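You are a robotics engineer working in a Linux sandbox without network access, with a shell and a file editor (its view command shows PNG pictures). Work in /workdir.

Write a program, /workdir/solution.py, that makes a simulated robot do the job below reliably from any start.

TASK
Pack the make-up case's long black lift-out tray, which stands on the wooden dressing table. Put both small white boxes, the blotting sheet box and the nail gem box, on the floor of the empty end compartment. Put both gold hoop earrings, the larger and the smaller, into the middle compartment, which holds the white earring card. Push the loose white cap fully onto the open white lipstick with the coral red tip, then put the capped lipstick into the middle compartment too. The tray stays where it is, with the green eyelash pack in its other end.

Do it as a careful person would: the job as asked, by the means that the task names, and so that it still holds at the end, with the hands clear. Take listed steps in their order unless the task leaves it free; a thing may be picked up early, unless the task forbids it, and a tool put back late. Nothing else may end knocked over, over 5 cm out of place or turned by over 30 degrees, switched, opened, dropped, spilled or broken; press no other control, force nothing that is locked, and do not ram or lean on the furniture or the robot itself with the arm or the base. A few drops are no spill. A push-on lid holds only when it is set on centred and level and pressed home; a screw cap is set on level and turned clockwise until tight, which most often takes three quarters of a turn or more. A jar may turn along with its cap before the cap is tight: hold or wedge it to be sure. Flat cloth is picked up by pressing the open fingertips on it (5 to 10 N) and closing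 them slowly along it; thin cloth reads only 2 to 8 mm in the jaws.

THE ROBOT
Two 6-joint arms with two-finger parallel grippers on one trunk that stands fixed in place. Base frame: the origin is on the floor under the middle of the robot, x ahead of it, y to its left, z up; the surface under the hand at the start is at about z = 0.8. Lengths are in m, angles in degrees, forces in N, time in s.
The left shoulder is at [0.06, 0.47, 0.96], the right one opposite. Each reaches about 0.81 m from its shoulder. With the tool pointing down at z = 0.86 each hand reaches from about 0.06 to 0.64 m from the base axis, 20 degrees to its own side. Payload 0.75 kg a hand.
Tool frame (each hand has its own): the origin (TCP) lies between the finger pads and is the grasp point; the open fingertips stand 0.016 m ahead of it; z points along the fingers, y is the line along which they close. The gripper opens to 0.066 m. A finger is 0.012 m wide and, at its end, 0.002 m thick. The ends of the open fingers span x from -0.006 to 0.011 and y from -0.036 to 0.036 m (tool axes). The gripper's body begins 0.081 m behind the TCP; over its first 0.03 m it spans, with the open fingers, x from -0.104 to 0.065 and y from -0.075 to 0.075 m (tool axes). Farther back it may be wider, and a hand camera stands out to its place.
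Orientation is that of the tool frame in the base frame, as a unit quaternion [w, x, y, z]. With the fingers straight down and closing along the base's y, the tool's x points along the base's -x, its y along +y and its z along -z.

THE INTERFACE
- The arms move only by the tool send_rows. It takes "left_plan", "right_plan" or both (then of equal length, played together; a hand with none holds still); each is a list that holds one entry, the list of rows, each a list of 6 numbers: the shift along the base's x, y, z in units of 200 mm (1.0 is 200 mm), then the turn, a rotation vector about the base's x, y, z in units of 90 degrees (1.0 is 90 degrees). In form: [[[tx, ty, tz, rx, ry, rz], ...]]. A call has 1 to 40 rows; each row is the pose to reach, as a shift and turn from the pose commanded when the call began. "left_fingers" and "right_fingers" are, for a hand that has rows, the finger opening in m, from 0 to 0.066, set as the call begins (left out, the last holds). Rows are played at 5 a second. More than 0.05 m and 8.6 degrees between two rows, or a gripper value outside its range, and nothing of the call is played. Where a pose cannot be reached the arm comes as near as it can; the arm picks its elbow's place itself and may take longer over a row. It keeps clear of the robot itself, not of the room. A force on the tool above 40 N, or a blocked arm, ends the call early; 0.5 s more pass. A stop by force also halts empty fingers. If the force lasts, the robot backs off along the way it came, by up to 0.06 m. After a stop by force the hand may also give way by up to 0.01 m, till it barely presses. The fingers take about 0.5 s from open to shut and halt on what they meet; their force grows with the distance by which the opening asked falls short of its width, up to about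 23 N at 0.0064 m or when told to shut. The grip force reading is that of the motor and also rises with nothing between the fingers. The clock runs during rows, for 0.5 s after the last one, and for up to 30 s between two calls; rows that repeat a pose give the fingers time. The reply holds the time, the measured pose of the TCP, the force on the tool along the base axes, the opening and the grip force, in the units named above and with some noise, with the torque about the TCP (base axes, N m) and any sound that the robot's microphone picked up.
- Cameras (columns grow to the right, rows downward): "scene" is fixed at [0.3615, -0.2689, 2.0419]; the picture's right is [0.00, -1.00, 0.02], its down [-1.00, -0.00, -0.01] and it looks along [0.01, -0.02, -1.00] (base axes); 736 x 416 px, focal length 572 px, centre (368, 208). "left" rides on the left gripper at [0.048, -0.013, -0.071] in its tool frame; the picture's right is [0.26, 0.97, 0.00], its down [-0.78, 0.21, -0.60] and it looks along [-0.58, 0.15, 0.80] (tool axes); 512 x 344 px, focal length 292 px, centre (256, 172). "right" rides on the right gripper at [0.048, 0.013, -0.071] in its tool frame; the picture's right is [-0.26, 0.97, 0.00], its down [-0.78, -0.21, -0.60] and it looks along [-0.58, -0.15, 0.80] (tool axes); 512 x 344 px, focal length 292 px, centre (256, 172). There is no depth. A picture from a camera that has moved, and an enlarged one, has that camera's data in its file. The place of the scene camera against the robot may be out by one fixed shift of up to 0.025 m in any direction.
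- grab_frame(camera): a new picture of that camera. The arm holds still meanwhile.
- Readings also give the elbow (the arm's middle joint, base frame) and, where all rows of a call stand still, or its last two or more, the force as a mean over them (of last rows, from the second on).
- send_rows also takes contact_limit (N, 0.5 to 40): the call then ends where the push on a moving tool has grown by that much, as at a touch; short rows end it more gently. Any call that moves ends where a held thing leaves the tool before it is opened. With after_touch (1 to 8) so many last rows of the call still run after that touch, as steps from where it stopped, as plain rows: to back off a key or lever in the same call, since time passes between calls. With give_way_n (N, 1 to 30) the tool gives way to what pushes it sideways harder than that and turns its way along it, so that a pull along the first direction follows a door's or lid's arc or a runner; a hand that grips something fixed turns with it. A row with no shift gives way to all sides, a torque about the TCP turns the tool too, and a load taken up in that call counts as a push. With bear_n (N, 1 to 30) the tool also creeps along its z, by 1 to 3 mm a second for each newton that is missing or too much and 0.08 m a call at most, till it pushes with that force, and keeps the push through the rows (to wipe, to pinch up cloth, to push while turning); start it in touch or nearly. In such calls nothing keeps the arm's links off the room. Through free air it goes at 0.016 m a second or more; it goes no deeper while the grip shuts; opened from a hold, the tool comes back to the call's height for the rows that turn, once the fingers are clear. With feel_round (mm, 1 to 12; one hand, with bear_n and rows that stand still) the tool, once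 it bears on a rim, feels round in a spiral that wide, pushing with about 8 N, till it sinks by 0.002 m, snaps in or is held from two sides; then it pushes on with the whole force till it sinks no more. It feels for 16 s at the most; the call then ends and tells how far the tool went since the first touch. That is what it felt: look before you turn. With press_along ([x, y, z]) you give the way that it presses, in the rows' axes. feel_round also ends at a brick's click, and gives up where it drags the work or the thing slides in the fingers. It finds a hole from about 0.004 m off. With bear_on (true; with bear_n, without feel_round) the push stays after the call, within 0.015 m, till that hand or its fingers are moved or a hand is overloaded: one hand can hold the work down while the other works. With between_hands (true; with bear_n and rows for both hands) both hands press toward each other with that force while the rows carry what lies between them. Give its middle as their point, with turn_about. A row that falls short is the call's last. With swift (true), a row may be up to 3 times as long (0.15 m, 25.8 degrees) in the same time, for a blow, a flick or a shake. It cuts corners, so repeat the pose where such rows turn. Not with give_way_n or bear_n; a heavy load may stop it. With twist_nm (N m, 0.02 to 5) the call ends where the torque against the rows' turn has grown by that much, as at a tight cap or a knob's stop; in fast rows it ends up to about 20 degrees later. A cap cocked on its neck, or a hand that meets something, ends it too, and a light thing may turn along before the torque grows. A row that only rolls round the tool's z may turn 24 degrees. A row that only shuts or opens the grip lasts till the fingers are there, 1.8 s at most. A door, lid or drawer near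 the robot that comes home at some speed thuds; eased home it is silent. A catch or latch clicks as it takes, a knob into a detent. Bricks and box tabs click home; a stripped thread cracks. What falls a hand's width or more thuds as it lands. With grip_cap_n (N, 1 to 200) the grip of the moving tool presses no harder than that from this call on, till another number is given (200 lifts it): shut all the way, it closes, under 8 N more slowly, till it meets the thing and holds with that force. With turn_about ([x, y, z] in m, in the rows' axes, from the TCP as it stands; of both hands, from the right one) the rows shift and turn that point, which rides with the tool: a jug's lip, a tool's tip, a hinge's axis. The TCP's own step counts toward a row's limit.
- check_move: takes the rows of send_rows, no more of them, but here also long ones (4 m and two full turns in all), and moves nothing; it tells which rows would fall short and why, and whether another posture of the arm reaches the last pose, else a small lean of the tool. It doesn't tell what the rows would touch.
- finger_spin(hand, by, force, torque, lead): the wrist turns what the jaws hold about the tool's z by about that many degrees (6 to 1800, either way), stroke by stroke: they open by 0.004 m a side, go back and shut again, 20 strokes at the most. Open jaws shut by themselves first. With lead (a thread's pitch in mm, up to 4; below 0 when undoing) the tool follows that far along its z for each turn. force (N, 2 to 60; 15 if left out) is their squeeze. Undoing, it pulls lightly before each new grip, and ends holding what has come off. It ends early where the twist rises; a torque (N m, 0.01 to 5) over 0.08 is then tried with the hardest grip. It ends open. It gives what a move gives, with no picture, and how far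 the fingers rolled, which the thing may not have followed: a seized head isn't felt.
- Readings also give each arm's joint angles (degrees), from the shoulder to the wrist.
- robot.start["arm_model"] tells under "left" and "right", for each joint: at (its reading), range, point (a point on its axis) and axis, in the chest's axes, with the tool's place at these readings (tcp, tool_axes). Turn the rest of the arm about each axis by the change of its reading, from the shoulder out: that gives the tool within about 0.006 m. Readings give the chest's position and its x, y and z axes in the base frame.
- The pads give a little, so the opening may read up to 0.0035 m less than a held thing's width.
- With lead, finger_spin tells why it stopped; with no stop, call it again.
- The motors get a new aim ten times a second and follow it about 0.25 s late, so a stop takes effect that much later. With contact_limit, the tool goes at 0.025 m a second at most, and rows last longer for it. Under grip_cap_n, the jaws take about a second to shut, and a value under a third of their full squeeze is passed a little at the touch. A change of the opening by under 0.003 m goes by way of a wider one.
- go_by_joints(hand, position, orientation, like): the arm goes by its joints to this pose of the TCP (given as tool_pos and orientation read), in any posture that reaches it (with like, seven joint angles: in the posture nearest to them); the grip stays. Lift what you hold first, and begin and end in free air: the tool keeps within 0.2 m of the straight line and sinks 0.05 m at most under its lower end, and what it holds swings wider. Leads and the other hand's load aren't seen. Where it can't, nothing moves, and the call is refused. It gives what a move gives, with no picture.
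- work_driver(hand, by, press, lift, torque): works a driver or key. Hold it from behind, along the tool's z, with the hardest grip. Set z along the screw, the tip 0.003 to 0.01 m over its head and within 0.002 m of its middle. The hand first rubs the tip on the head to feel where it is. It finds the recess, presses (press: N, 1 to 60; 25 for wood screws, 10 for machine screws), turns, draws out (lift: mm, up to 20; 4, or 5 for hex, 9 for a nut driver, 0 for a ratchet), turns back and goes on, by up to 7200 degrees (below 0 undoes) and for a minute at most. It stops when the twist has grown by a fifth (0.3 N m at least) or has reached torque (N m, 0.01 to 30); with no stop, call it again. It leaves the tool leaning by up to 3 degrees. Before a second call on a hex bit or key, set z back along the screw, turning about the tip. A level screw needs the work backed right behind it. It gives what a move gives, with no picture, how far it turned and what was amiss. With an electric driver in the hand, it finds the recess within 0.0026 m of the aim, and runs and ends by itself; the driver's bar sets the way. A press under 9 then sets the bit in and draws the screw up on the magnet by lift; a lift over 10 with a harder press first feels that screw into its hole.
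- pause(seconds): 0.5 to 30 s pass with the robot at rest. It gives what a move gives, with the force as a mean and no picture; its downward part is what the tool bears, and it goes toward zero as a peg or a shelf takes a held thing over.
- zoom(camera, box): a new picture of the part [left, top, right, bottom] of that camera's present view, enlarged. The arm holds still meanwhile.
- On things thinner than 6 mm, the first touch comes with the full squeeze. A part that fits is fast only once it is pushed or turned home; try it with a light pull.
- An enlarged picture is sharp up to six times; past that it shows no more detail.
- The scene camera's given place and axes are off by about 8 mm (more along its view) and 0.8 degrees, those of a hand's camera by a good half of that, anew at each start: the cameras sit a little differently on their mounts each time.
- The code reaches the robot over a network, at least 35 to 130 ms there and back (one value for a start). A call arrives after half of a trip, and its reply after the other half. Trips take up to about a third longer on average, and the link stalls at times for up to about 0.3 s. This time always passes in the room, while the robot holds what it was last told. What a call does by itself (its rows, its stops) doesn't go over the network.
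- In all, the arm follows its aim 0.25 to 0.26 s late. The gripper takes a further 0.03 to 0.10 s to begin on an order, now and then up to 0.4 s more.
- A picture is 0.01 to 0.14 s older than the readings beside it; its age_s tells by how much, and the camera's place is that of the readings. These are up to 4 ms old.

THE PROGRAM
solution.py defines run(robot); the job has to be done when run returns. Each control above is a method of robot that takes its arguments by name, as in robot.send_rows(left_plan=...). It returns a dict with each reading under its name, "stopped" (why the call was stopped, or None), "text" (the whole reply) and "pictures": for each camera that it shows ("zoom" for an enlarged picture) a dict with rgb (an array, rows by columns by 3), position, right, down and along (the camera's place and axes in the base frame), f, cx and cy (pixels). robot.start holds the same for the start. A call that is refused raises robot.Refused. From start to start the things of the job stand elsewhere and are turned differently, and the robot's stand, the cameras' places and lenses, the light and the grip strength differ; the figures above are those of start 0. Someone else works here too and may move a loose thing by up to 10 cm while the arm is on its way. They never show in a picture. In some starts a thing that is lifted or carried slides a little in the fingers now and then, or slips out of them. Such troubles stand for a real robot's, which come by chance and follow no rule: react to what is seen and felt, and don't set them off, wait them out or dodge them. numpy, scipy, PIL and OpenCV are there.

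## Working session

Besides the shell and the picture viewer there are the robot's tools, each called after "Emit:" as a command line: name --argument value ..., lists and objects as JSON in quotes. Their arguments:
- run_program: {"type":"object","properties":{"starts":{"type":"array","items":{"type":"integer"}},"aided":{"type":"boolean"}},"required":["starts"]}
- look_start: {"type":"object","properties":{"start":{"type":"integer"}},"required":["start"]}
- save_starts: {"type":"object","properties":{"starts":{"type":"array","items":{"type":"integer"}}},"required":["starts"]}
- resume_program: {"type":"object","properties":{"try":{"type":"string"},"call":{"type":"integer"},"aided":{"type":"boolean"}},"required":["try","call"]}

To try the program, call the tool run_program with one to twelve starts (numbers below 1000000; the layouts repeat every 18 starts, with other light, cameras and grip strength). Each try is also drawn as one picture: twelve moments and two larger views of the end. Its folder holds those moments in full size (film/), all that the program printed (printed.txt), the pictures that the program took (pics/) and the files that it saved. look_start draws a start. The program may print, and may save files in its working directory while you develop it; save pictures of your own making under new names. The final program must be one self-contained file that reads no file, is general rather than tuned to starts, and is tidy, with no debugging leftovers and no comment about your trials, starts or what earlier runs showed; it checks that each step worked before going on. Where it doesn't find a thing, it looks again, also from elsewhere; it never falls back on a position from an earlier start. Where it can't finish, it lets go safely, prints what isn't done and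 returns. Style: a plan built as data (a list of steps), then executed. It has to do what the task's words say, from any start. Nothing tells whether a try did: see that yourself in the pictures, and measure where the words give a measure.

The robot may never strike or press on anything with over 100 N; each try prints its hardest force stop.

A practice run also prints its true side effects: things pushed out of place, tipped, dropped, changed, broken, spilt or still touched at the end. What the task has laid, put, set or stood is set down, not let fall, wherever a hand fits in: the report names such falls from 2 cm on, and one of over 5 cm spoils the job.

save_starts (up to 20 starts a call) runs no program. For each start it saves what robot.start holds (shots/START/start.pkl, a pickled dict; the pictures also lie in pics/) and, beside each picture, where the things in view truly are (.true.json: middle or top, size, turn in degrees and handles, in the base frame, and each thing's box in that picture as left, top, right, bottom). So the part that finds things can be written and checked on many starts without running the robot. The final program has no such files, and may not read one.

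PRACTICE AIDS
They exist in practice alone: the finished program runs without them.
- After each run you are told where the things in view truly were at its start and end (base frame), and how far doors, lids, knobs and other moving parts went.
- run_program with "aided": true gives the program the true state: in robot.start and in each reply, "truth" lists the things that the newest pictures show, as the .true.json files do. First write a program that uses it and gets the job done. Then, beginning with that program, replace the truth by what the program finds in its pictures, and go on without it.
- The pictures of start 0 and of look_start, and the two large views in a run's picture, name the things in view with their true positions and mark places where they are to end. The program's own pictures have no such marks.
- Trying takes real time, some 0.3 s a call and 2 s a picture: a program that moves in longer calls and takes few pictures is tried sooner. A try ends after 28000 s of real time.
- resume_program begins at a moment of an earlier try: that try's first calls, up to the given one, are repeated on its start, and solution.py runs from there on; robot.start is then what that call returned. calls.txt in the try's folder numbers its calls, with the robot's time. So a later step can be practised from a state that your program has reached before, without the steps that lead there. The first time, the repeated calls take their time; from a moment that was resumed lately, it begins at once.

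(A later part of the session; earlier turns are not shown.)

```bash
cd /workdir/dev; cat p1_kin.py; cat hook.py hook2.py
```

```text
"""Pack the make-up tray: two boxes, two hoop earrings and the capped lipstick.

The arms' readings are off by some millimetres and degrees, so each arm first calibrates
itself on its own fingertips and on the tray's rim. Things are found by fitting their known
shapes to the pictures, and each step is checked by eye before the next one begins.

Lengths are in m and angles in radians, unless a name or a comment says otherwise. A pose is
a 4 x 4 matrix. The pose of a hand has the tool's axes and lies between the fingertips.
"""
import functools
import itertools
from collections import Counter
from contextlib import suppress
from dataclasses import dataclass, field, replace

import cv2
import numpy as np
from scipy import ndimage
from scipy.optimize import differential_evolution
from scipy.spatial.transform import Rotation

DEG = np.pi / 180

# ----------------------------------------------------------------------------- measures

TABLE = 0.8
TRAY_OUTER = np.array([0.356, 0.143])
TRAY_INNER = np.array([0.347, 0.134])
TRAY_HEIGHT = 0.052
FLOOR_LEVEL = 0.003
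FLOOR = TABLE + FLOOR_LEVEL
TRIM_HEIGHT = 0.005
COMPARTMENT = np.array([0.108, 0.134])
COMPARTMENT_PITCH = 0.119
END, MIDDLE = -COMPARTMENT_PITCH, 0.0    # along the tray, whose x axis points to the eyelashes
CASE = np.array([0.38, 0.278, 0.455])
CASE_FRAME = 0.022
CARD = np.array([0.056, 0.066, 0.001])
BOX = np.array([0.074, 0.05, 0.022])
HOOP_RADIUS, HOOP_WIRE = 0.0282, 0.0026
CAP_RADIUS, CAP_HEIGHT = 0.0106, 0.0466
BASE_RADIUS, BASE_HEIGHT = 0.0106, 0.0265
SLEEVE_RADIUS, SLEEVE_TOP = 0.0075, 0.0457
BULLET_RADIUS, BULLET_SHOULDER, BULLET_TOP = 0.0059, 0.0583, 0.067
CAPPED_HEIGHT = BASE_HEIGHT + CAP_HEIGHT

OPEN = 0.066
FULL_SQUEEZE, CARTON_SQUEEZE = 200, 17   # N
TIP = np.array([0.0025, 0.0, 0.016])     # the middle of the fingertips, in the tool frame
FINGER_WIDTH, FINGER_END = 0.012, 0.0015
FINGER_FLARE, FINGER_TAPER = 0.36, 0.42  # growth of half width and thickness with the length


class Trouble(Exception):
    """A step did not go as planned."""


# ----------------------------------------------------------------------------- poses

def turn(axis, angle):
    """Poses turned about the axis 0, 1 or 2."""
    angle = np.asarray(angle, float)
    pose = np.tile(np.eye(4), angle.shape + (1, 1))
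    i, j = (axis + 1) % 3, (axis + 2) % 3
    pose[..., i, i] = pose[..., j, j] = np.cos(angle)
    pose[..., j, i], pose[..., i, j] = np.sin(angle), -np.sin(angle)
    return pose


def shift(x=0.0, y=0.0, z=0.0):
    """Poses that are only shifted."""
    offset = np.stack(np.broadcast_arrays(x, y, z), -1)
    pose = np.tile(np.eye(4), offset.shape[:-1] + (1, 1))
    pose[..., :3, 3] = offset
    return pose


def twist(motion):
    """Poses for shifts followed by rotation vectors."""
    motion = np.array(motion, float)
    pose = shift(*np.moveaxis(motion[..., :3], -1, 0))
    pose[..., :3, :3] = Rotation.from_rotvec(motion[..., 3:]).as_matrix()
    return pose


def inverse(pose):
    return np.linalg.inv(pose)


def transform(pose, points):
    return points @ np.swapaxes(pose[..., :3, :3], -1, -2) + pose[..., None, :3, 3]


def place_of(pose):
    return pose[..., :3, 3]


def yaw_of(pose):
    return np.arctan2(pose[1, 0], pose[0, 0])


def upright(pose, height):
    """The level pose at this height that is nearest to a pose."""
    return shift(*pose[:2, 3], height) @ turn(2, yaw_of(pose))


def difference(a, b):
    """The shifts and rotation vectors that lead from pose a to poses b, in the base's axes."""
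    spin = Rotation.from_matrix(b[..., :3, :3] @ a[:3, :3].T).as_rotvec()
    return np.concatenate([place_of(b) - place_of(a), spin], -1)


def untwist(pose):
    return difference(np.eye(4), pose)


def lean_of(pose):
    """The angle between the z axis and the vertical line."""
    return np.arccos(np.minimum(np.abs(pose[..., 2, 2]), 1))


def products(*batches):
    """All products of one pose from each batch."""
    poses = np.eye(4)[None]
    for batch in batches:
        poses = (poses[:, None] @ np.reshape(batch, (1, -1, 4, 4))).reshape(-1, 4, 4)
    return poses


def grid(*values):
    """All combinations of the values, as one flat array for each."""
    return [v.ravel() for v in np.meshgrid(*values, indexing="ij")]


def norm(vectors):
    return np.linalg.norm(vectors, axis=-1)


def nearest(places, clouds):
    """The distance from each place to the nearest point in any of the clouds."""
    points = np.concatenate([np.zeros((0, 3)), *clouds])
    return norm(places[:, None] - points).min(1, initial=np.inf)


DOWN = turn(1, np.pi)
YAWS = turn(2, np.arange(24) * 15 * DEG)


# ----------------------------------------------------------------------------- arm geometry

class Chain:
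    """Waist, shoulder, elbow, forearm roll, wrist pitch and wrist roll of one arm."""

    LOW = np.array([-120, -65, 20, -75, 15, -165]) * DEG
    HIGH = np.array([120, 76, 150, 75, 120, 165]) * DEG

    def __init__(self, model, chest):
        points = np.array(model["point"])
        self.shoulder = points[1] + chest
        self.upper = norm(points[3] - points[1])
        self.fore = norm(points[5] - points[3])
        self.to_tip = shift(*TIP) @ shift(z=norm(np.array(model["tcp"]) - points[5]))

    def frames(self, q):
        """The poses of shoulder, elbow, wrist and hand."""
        shoulder = shift(*self.shoulder) @ turn(2, q[..., 0]) @ turn(1, q[..., 1])
        elbow = shoulder @ shift(z=self.upper) @ turn(1, q[..., 2]) @ turn(2, q[..., 3])
        wrist = elbow @ shift(z=self.fore) @ turn(1, q[..., 4])
        return shoulder, elbow, wrist, wrist @ turn(2, q[..., 5]) @ self.to_tip

    def pose(self, q):
        return self.frames(q)[-1]

    def joints(self, pose):
        """The joint angles for poses of the hand; a pose too far away gives a straight arm."""
        x, y, z = np.moveaxis(place_of(pose @ inverse(self.to_tip)) - self.shoulder, -1, 0)
        out = np.hypot(x, y)
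        cosine = (out**2 + z**2 - self.upper**2 - self.fore**2) / (2 * self.upper * self.fore)
        elbow = np.arccos(np.clip(cosine, -1, 1))
        shoulder = np.arctan2(out, z) - np.arctan2(self.fore * np.sin(elbow),
                                                   self.upper + self.fore * np.cos(elbow))
        waist = np.arctan2(y, x)
        rest = turn(1, -shoulder - elbow) @ turn(2, -waist) @ pose
        return np.stack([waist, shoulder, elbow,
                         np.arctan2(rest[..., 1, 2], rest[..., 0, 2]),
                         np.arccos(np.clip(rest[..., 2, 2], -1, 1)),
                         np.arctan2(rest[..., 2, 1], -rest[..., 2, 0])], -1)

    def allows(self, q):
        return np.all((q > self.LOW) & (q < self.HIGH), axis=-1)

    def load(self, q):
        """The torque of the arm's own weight on each joint, as a share of its usual largest."""
        shoulder, elbow, wrist, hand = self.frames(q)
        hand_mass = transform(hand, np.array([[-0.02, 0, -0.13]]))[0]
        fore_mass = (place_of(elbow) + place_of(wrist)) / 2

        def torque(frame, axis, mass):
            return -np.cross(frame[:3, axis], mass - place_of(frame))[2]

        return np.array([0.0,
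                         (torque(shoulder, 1, hand_mass) + torque(shoulder, 1, fore_mass)) / 0.9,
                         (torque(elbow @ turn(2, -q[3]), 1, (hand_mass + fore_mass) / 2)) / 0.25,
                         torque(elbow, 2, hand_mass) / 0.05,
                         torque(wrist, 1, hand_mass) / 0.05,
                         torque(wrist, 2, hand_mass) / 0.02])


def finger_outline(opening, side, lengths):
    """The four edges of a finger, at these lengths from its end, in the hand's frame."""
    d = np.asarray(lengths)[:, None]
    half_width = np.minimum(FINGER_WIDTH / 2 + FINGER_FLARE * d, 0.032)
    thickness = np.minimum(FINGER_END + FINGER_TAPER * d, 0.026)
    x = half_width * [1, 1, -1, -1]
    y = side * (opening / 2 + thickness * [1, 0, 0, 1] + 0.09 * d * [0, 1, 1, 0])
    return np.stack(np.broadcast_arrays(x, y, -d), -1).reshape(-1, 3)


def hand_spheres(opening):
    """Centres and radii that cover the fingers, their rail, the cameras and the wrist."""
    lengths = np.r_[np.arange(0, 0.066, 0.005), 0.075, 0.09]
    parts = [(finger_outline(opening, side, lengths), 0.0) for side in (1, -1)]
    parts += [
        (np.stack(grid([-0.018, 0.013], np.linspace(-0.063, 0.063, 7), [-0.105]), -1), 0.017),
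        (np.stack(grid([0.05], [-0.013, 0.013], [-0.1]), -1), 0.016),
        (np.stack(grid([-0.097, -0.06], [-0.01, 0.01], [-0.13]), -1), 0.028),
        (np.stack(grid([-0.005], [0.0], [-0.15, -0.18, -0.215]), -1), 0.042),
    ]
    return (np.concatenate([centres for centres, _ in parts]),
            np.concatenate([np.full(len(centres), radius) for centres, radius in parts]))


TIGHT_BERTH, WIDE_BERTH = (0.0, 0.008), (0.006, 0.02)


@dataclass
class Block:
    """An obstacle: a cuboid round a pose, with the least and the wanted distance from it."""
    pose: np.ndarray
    size: np.ndarray
    berth: tuple = WIDE_BERTH

    def distance(self, points):
        outside = np.abs((points - place_of(self.pose)) @ self.pose[:3, :3]) - self.size / 2
        return norm(np.maximum(outside, 0)) + np.minimum(outside.max(-1), 0)

    def cuts(self, eye, points):
        """Whether the block lies between the eye and each point."""
        eye, points = ((p - place_of(self.pose)) @ self.pose[:3, :3] for p in (eye, points))
        shares = [(side * self.size / 2 - eye) / (points - eye + 1e-12) for side in (1, -1)]
        enter, leave = np.minimum(*shares).max(-1), np.maximum(*shares).min(-1)
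        return (enter < leave) & (enter < 0.99) & (leave > 0)


def room(chain, q, opening, blocks, cargo=None):
    """For each posture its room: 0 at the least distance from a block, 1 at the wanted one."""
    def share(gap, berth):
        return (gap - berth[0]) / (berth[1] - berth[0])

    _, elbow, wrist, hand = chain.frames(q)
    centres, radii = hand_spheres(opening)
    if cargo is not None:
        centres, radii = np.r_[centres, cargo], np.r_[radii, np.zeros(len(cargo))]
    shares = np.linspace(0, 0.85, 6)[:, None]
    forearm = place_of(elbow)[:, None] * (1 - shares) + place_of(wrist)[:, None] * shares
    points = np.concatenate([transform(hand, centres), forearm], 1)
    radii = np.r_[radii, np.full(len(shares), 0.035)]
    least = share(np.where(radii > 0, points[..., 2] - radii - TABLE, np.inf).min(1), WIDE_BERTH)
    for block in blocks:
        near = block.distance(place_of(hand)) < (0.55 if block.size[2] > 0.1 else 0.17)
        if near.any():
            gap = (block.distance(points[near]) - radii).min(1)
            least[near] = np.minimum(least[near], share(gap, block.berth))
    return least


def strain(chain, poses, opening, blocks, lift=0.0, cargo=None):
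    """How awkward it is to come down by `lift` to each pose; infinite where it can't be done."""
    q, above = chain.joints(poses), chain.joints(shift(z=lift) @ poses)
    cost = np.full(len(poses), np.inf)
    usable = chain.allows(q) & chain.allows(above) & (np.abs(q - above).max(-1) < 1.0)
    if usable.any():
        q, above = q[usable], above[usable]
        free = room(chain, q, opening, blocks, cargo)
        cost[usable] = (np.where(free < 0, np.inf, 4 * np.maximum(1 - free, 0) ** 2)
                        + (lean_of(poses[usable]) / (25 * DEG)) ** 2
                        + (np.maximum(38 * DEG - above[:, 2], 0) / (14 * DEG)) ** 2
                        + (np.maximum(35 * DEG - q[:, 4], 0) / (15 * DEG)) ** 2
                        + (q[:, 3] / (70 * DEG)) ** 2
                        + 0.3 * (q[:, 5] / (150 * DEG)) ** 2)
    return cost


import pickle, time, os
class Proxy:
    def __init__(s,robot):
        s.r=robot; s.start=robot.start; s.Refused=robot.Refused; s.log=[('start',{},robot.start)]; s.T={}; s.t=0; s.n=0; s.note(robot.start)
    def note(s,r):
        s.t=r.get('time',s.t)
        for t in r.get('truth',[]): s.T[t['name'] if t['name']!='hoop earring' else 'hoop%d'%round(t['size'][0]*1000)]=t
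    def __getattr__(s,n):
        def f(**k):
            r=getattr(s.r,n)(**k); s.n+=1; s.note(r)
            if 'pictures' in r and r['pictures']:
                s.log.append((n,k,dict(r,pictures={c:dict(d,rgb=cv2.imencode('.jpg',d['rgb'][...,::-1],[1,97])[1]) for c,d in r['pictures'].items()})))
            else: s.log.append((n,k,r))
            if r['stopped']: dbg('STOP',r['stopped'])
            for l in r.get('text','').split('\n'):
                if 'sound' in l.lower() or 'heard' in l.lower() or 'click' in l.lower(): dbg('SOUND',l)
            return r
        return f
PX=None
def dbg(*a):
    with open('debug.txt','a') as f: print('[%d %.0f]'%(PX.n,PX.t),*a,file=f)
def mm(v): return (np.array(v)*1e3).round(1)
def overlay(pic,shape,pose,name):
    im=pic.rgb.clip(0,255).astype('u1')[...,::-1].copy(); im[pic.hidden>0,0]=120
    for u in pic.pixels(transform(pic.seen_from(pose),pic.outline(shape,pose)[0])):
        if abs(u).max()<5000: cv2.circle(im,(int(u[0]*16),int(u[1]*16)),8,(0,255,0),-1,cv2.LINE_AA,4)
    cv2.putText(im,name,(3,14),0,.5,(0,255,255),1); cv2.imwrite('ov_%04d_%s.jpg'%(PX.n,name.split(' q')[0].replace(' ','_')),im)
_fit=Picture.fit
def fit(s,*a,**k):
    r=_fit(s,*a,**k); Picture.last=r; return r
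Picture.fit=fit
_obs=Thing.observe
def observe(s,pic,least=0.55,guess=None):
    b=pic.seen_from(s.pose()); r=_obs(s,pic,least,guess); g=Picture.last
    dbg('  obs',pic.camera,s.name,'OK' if r else 'NO','%.2f/%.2f'%(g.matched,g.in_view),'moved',mm(place_of(inverse(b)@pic.seen_from(s.pose()))),'at',mm(s.place()))
    if s.name not in('tray','earring card') or not r: overlay(pic,s.shape,s.pose() if r else g.pose,'%s q%.2f'%(s.name,g.quality))
    return r
Thing.observe=observe
def traced(cls,*names):
    for n in names:
        def w(s,*a,_f=getattr(cls,n),_n=n,**k):
            dbg(_n,*[getattr(x,'name',getattr(x,'side',x if isinstance(x,str) else '')) for x in a])
            try: return _f(s,*a,**k)
            except Trouble as e: dbg('TROUBLE in',_n,e); raise
        setattr(cls,n,w)
traced(Workplace,'survey','find_tray','calibrate','search','search_tumbled')
def hooked(main):
    def run(robot):
        global PX
        PX=robot=Proxy(robot); np.set_printoptions(precision=2,suppress=True,linewidth=170); t0=time.process_time()
        try: main(robot)
        finally: pickle.dump(robot.log,open('log.pkl','wb')); dbg('cpu',time.process_time()-t0)
    return run

TN={'first box':['blotting sheet box','nail gem box'],'second box':['blotting sheet box','nail gem box'],'first hoop':['hoop60','hoop62'],'second hoop':['hoop60','hoop62'],'cap':['lipstick cap'],'lipstick':['lipstick'],'tray':['lift-out tray'],'earring card':['earring card']}
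def truth_of(name,place):
    c=[PX.T[n] for n in TN[name] if n in PX.T]
    return min(c,key=lambda t: norm(np.array(t['centre'][:2])-place[:2])) if c else None
def tdiff(name,pose,h=0):
    p=transform(pose,np.array([[0,0,h]]))[0]; t=truth_of(name,p)
    return '' if t is None else 'err %s tyaw %.0f yaw %.0f ttilt %s'%(mm(p-t['centre']),t.get('yaw',0),yaw_of(pose)/DEG,t.get('tilt'))
def observe(s,pic,least=0.55,guess=None):
    b=pic.seen_from(s.pose()); r=_obs(s,pic,least,guess); g=Picture.last
    dbg('  obs',pic.camera,s.name,'OK' if r else 'NO','%.2f/%.2f'%(g.matched,g.in_view),'moved',mm(place_of(inverse(b)@pic.seen_from(s.pose()))),'at',mm(s.place()),tdiff(s.name,s.pose(),s.shape.size[2]/2),'lean %.0f'%(lean_of(s.pose())/DEG))
    if s.name!='earring card' or not r: overlay(pic,s.shape,s.pose() if r else g.pose,'%s q%.2f'%(s.name,g.quality))
    return r
Thing.observe=observe
def wrap(cls,name,after):
    f=getattr(cls,name)
    def w(s,*a,**k):
        r=f(s,*a,**k); after(s,r,*a,**k); return r
    setattr(cls,name,w)
def missed(tag):
    def f(arm,r,pose,*a,**k): d=difference(pose,arm.pose()); dbg('   ',tag,mm(d[:3]),(d[3:]/DEG).round(1),'z',mm(arm.pose()[2,3]),'F',arm.reply[arm.side+'_contact_force'])
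    return f
wrap(Arm,'lower',missed('lower')); wrap(Arm,'settle',missed('settle'))
wrap(Arm,'set_fingers',lambda a,r,o,*q: dbg('    fingers',o,'->',a.opening,a.reply[a.side+'_finger_force'],'z',mm(a.pose()[2,3])))
wrap(Arm,'press',lambda a,r,f: dbg('    press',f,mm(place_of(a.pose())),'F',a.reply[a.side+'_contact_force']))
wrap(Hands,'choose',lambda s,r,t,*a: dbg('  choose',t.name,r and (r[0].side,'lean %.0f'%(lean_of(r[2])/DEG),r[0].chain.joints(t.pose()@r[1]@r[2])/DEG)))
wrap(Job,'lies_in',lambda s,r,t,c: t.known and dbg('  in',t.name,r,mm(place_of(s.in_tray(t))),'%.1f'%(yaw_of(s.in_tray(t))/DEG)))
wrap(Workplace,'hand_picture',lambda s,r,*a,**k: setattr(Picture,'latest',r))
wrap(Workplace,'sightings',lambda s,r,t,p,lo,hi,*a: hi[0]-lo[0]>.04 and dbg('  sightings',t.name,p.camera,[('%.2f/%.2f'%(g.matched,g.in_view),*mm(place_of(g.pose)).round().tolist()) for g in r[:3]]))
def report_held(s,arm,r,tag):
    pic=Picture.latest; sh=arm.held.shape.held_at(arm.hold); h=inverse(arm.pose())@r.pose@arm.hold; d=untwist(h@inverse(arm.hold)); t=truth_of(arm.held.name,place_of(arm.pose()))
    dbg('  '+tag,arm.held.name,'%.2f/%.2f'%(r.matched,r.in_view),'slid',mm(d[:3]),(d[3:]/DEG).round(1),'open',arm.opening,'| nominal',tdiff(arm.held.name,arm.pose()@arm.hold,arm.held.shape.size[2]/2),'tilt',t and t['tilt'],'vs %.0f'%(lean_of(arm.pose()@arm.hold)/DEG))
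    overlay(pic,sh,r.pose,'held q%.2f'%r.quality)
_sh=Hands.see_held
def see_held(s,arm):
    r=_sh(s,arm); report_held(s,arm,r,'held'); return r
Hands.see_held=see_held
_ch=Hands.check_hold
def check_hold(s,arm):
    t=truth_of(arm.held.name,place_of(arm.pose())); dbg('  hold',arm.held.name,arm.opening,tdiff(arm.held.name,arm.pose()@arm.hold,arm.held.shape.size[2]/2),'tilt',t and t['tilt'],'vs %.0f'%(lean_of(arm.pose()@arm.hold)/DEG))
    _ch(s,arm)
Hands.check_hold=check_hold
_slide=Arm.slide
def slide(s,pose,pace=.5):
    r=_slide(s,pose,pace); PX.log[-1][1]['miss']=difference(pose,s.pose()); return r
Arm.slide=slide
traced(Hands,'pick_up','put_in_tray','recover','let_go'); traced(Job,'measure')
_co=carry_out
def carry_out(job,step):
    dbg('=== STEP',step.text); r=_co(job,step); dbg('=== done'); return r
_print=print
def print(*a,**k):
    _print(*a,**k)
    if 'file' not in k: dbg('PRINT',*a)
run=hooked(run)
_look=Workplace.hand_picture
def hand_picture(s,arm,data,q=None,**k):
    p=_look(s,arm,data,q,**k)
    if data is not arm.first_picture and q is None:
        PX.log[-1][1]['meta']=dict(cam=p.locate(),hand=arm.pose(),opening=arm.opening,hold=arm.hold,held=arm.held and arm.held.name,things={t.name:t.pose() for t in [s.tray,s.card,*s.things.values()] if t.known},case=s.case,truth=dict(PX.T))
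    return p
Workplace.hand_picture=hand_picture

_sf=Workplace.study_fingers
def study_fingers(s,arm,shots):
    r=_sf(s,arm,shots); dbg('  fingers',arm.side,r,'%.2f'%Picture.last.quality,mm(s.estimate[arm.side][13:16])); return r
Workplace.study_fingers=study_fingers
```

```bash
cd /workdir/dev; python t_slip.py
```

```text
018_start39 l 20 z 801.6 F 9.2 op 0.0022 33.2 022/-0.5 SLIP +8s call+2 row 26
028_start50 r 20 z 801.3 F 6.5 op 0.0022 33.0 022/-2. 022/-1.1 ok +16s
018_start24 l 15 z 799.8 F 10.7 op 0.0023 33.3 023/-0.8 023/0.8 ok +13s
018_start32 r  5 z 800.6 F 3.4 op 0.0023 33.2 023/-0.9 023/0.1 ok +14s
018_start41 l 20 z 802.5 F 10.0 op 0.0023 32.7 023/-1. 023/-1.6 ok +15s
028_start44 l 30 z 802.7 F 8.0 op 0.0023 31.3 023/-1.3 023/-0.8 ok +13s
028_start44 r  0 z 800.7 F 14.9 op 0.0023 30.5 023/-0.9 023/-1.1 ok +13s
018_start22 r  0 z 799.0 F 11.9 op 0.0024 28.1 024/-0.3 SLIP +5s call+2 row 11
018_start22 r  0 z 799.4 F 9.0 op 0.0024 27.6 024/-0. SLIP +7s call+2 row 20
018_start22 l 25 z 802.1 F 8.9 op 0.0024 27.6 024/-1.1 024/0. ok +14s
018_start29 r  0 z 798.5 F 9.5 op 0.0024 33.5 024/-0.9 024/0.3 ok +13s
018_start36 r 15 z 801.0 F 4.5 op 0.0024 32.8  SLIP +2s call+1 row 8
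018_start36 r 15 z 800.7 F 10.8 op 0.0024 32.8 024/-0.8 SLIP +5s call+2 row 8
018_start40 r  0 z 799.7 F 9.1 op 0.0024 31.1 024/-0.9 SLIP +4s call+2 row 6
018_start40 r  0 z 800.2 F 8.0 op 0.0024 31.1 024/-1.1 024/-1.8 ok +18s
028_start22 l 25 z 802.1 F 9.4 op 0.0024 27.9 024/-0.2 024/-0. ok +17s
028_start22 r  0 z 800.0 F 13.8 op 0.0024 27.9 024/-1.1 024/-2.5 ok +16s
028_start34 r  0 z 799.4 F 15.7 op 0.0024 24.5 024/-0.4 024/-0.3 ok +14s
028_start34 r  0 z 805.4 F 7.7 op 0.0024 24.1 024/-0.7 024/-0.3 ok +13s
028_start42 l 15 z 799.3 F 9.4 op 0.0024 33.0 024/-0.6 022/0.5 ok +15s
028_start47 r  0 z 798.6 F 10.5 op 0.0024 29.7 024/-0.6 024/-0.4 ok +12s
028_start47 l 25 z 802.9 F 6.0 op 0.0024 30.3 024/-1.6 024/-1.8 ok +26s
018_start31 l 15 z 800.7 F 7.7 op 0.0025 33.3 025/-1.9 025/-1.7 ok +13s
018_start39 r 25 z 803.8 F 10.1 op 0.0025 33.0 025/-1.6 025/-3.2 ok +18s
028_start39 r 25 z 804.1 F 10.8 op 0.0025 32.9 025/-1.4 025/-2.8 ok +15s
028_start50 l 20 z 802.2 F 11.0 op 0.0025 33.1  SLIP +3s call+1 row 8
018_start34 r  0 z 799.5 F 6.5 op 0.0027 23.9 027/-1.2 027/-0.9 SLIP +6s call+3 row 4
018_start34 l  5 z 801.1 F -0.4 op 0.0027 23.9 027/0. 027/-0.9 ok +18s
028_start34 l  5 z 801.1 F 14.0 op 0.0027 24.0 024/0.1 SLIP +6s call+2 row 10
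028_start45 l  0 z 800.3 F 12.8 op 0.0027 23.8 024/-0.8 024/-0.7 ok +14s
028_start49 l 20 z 801.8 F 9.5 op 0.0027 23.3 025/-3.1 025/-1.9 ok +17s
018_start20 l 15 z 801.9 F 12.9 op 0.0029 26.6 029/-1.3 025/-1.5 ok +17s
018_start40 l 25 z 801.4 F 8.9 op 0.0029 31.4 024/0.2 024/0.5 ok +15s
018_start29 l 20 z 801.7 F 13.3 op 0.003 33.3 03/-3.2 03/-4. ok +15s
018_start31 r  0 z 802.6 F 10.7 op 0.003 32.9 03/-0.9 03/-4. ok +18s
028_start45 r  0 z 800.1 F 10.5 op 0.003 24.6 03/-0.6 027/-1.8 ok +13s
028_start50 l 25 z 802.8 F 7.6 op 0.0034 32.9 022/0.2 SLIP +11s call+3 row 14
028_start49 r  0 z 801.4 F 9.6 op 0.0035 23.2 035/-1.5 035/-3.3 ok +16s
018_start36 r  0 z 799.6 F 12.0 op 0.0037 32.6 037/-1.1 037/-0.3 ok +14s
028_start39 l  0 z 799.4 F 13.3 op 0.0037 32.7 037/-1.1 037/-1.5 ok +18s
018_start20 r  0 z 800.4 F 10.8 op 0.0038 27.3 038/-1.5 032/-2.1 ok +15s
028_start48 l 15 z 801.6 F 9.4 op 0.004 26.1 025/0.9 025/-0.6 ok +13s
028_start48 r 15 z 802.2 F 9.1 op 0.004 26.1 04/-1.7 025/-0. ok +15s
018_start24 r  0 z 799.9 F 10.1 op 0.0041 33.5 041/-1.7 041/-2. ok +15s
018_start36 r  0 z 800.3 F 11.2 op 0.0041 33.1 037/-1.6 037/-0.9 ok +12s
018_start41 r  0 z 799.4 F 6.9 op 0.0041 33.0 041/-0.8 041/-2.7 ok +15s
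028_start50 r  0 z 798.5 F 13.3 op 0.0041 33.1 041/-1.4 041/-0.6 ok +19s
028_start42 r  0 z 799.6 F 10.8 op 0.0042 32.9 042/-1.8 042/-2.7 ok +16s
018_start32 l 10 z 801.4 F 10.1 op 0.0043 33.3 04/-2. 04/-3.4 ok +18s
49 10
```

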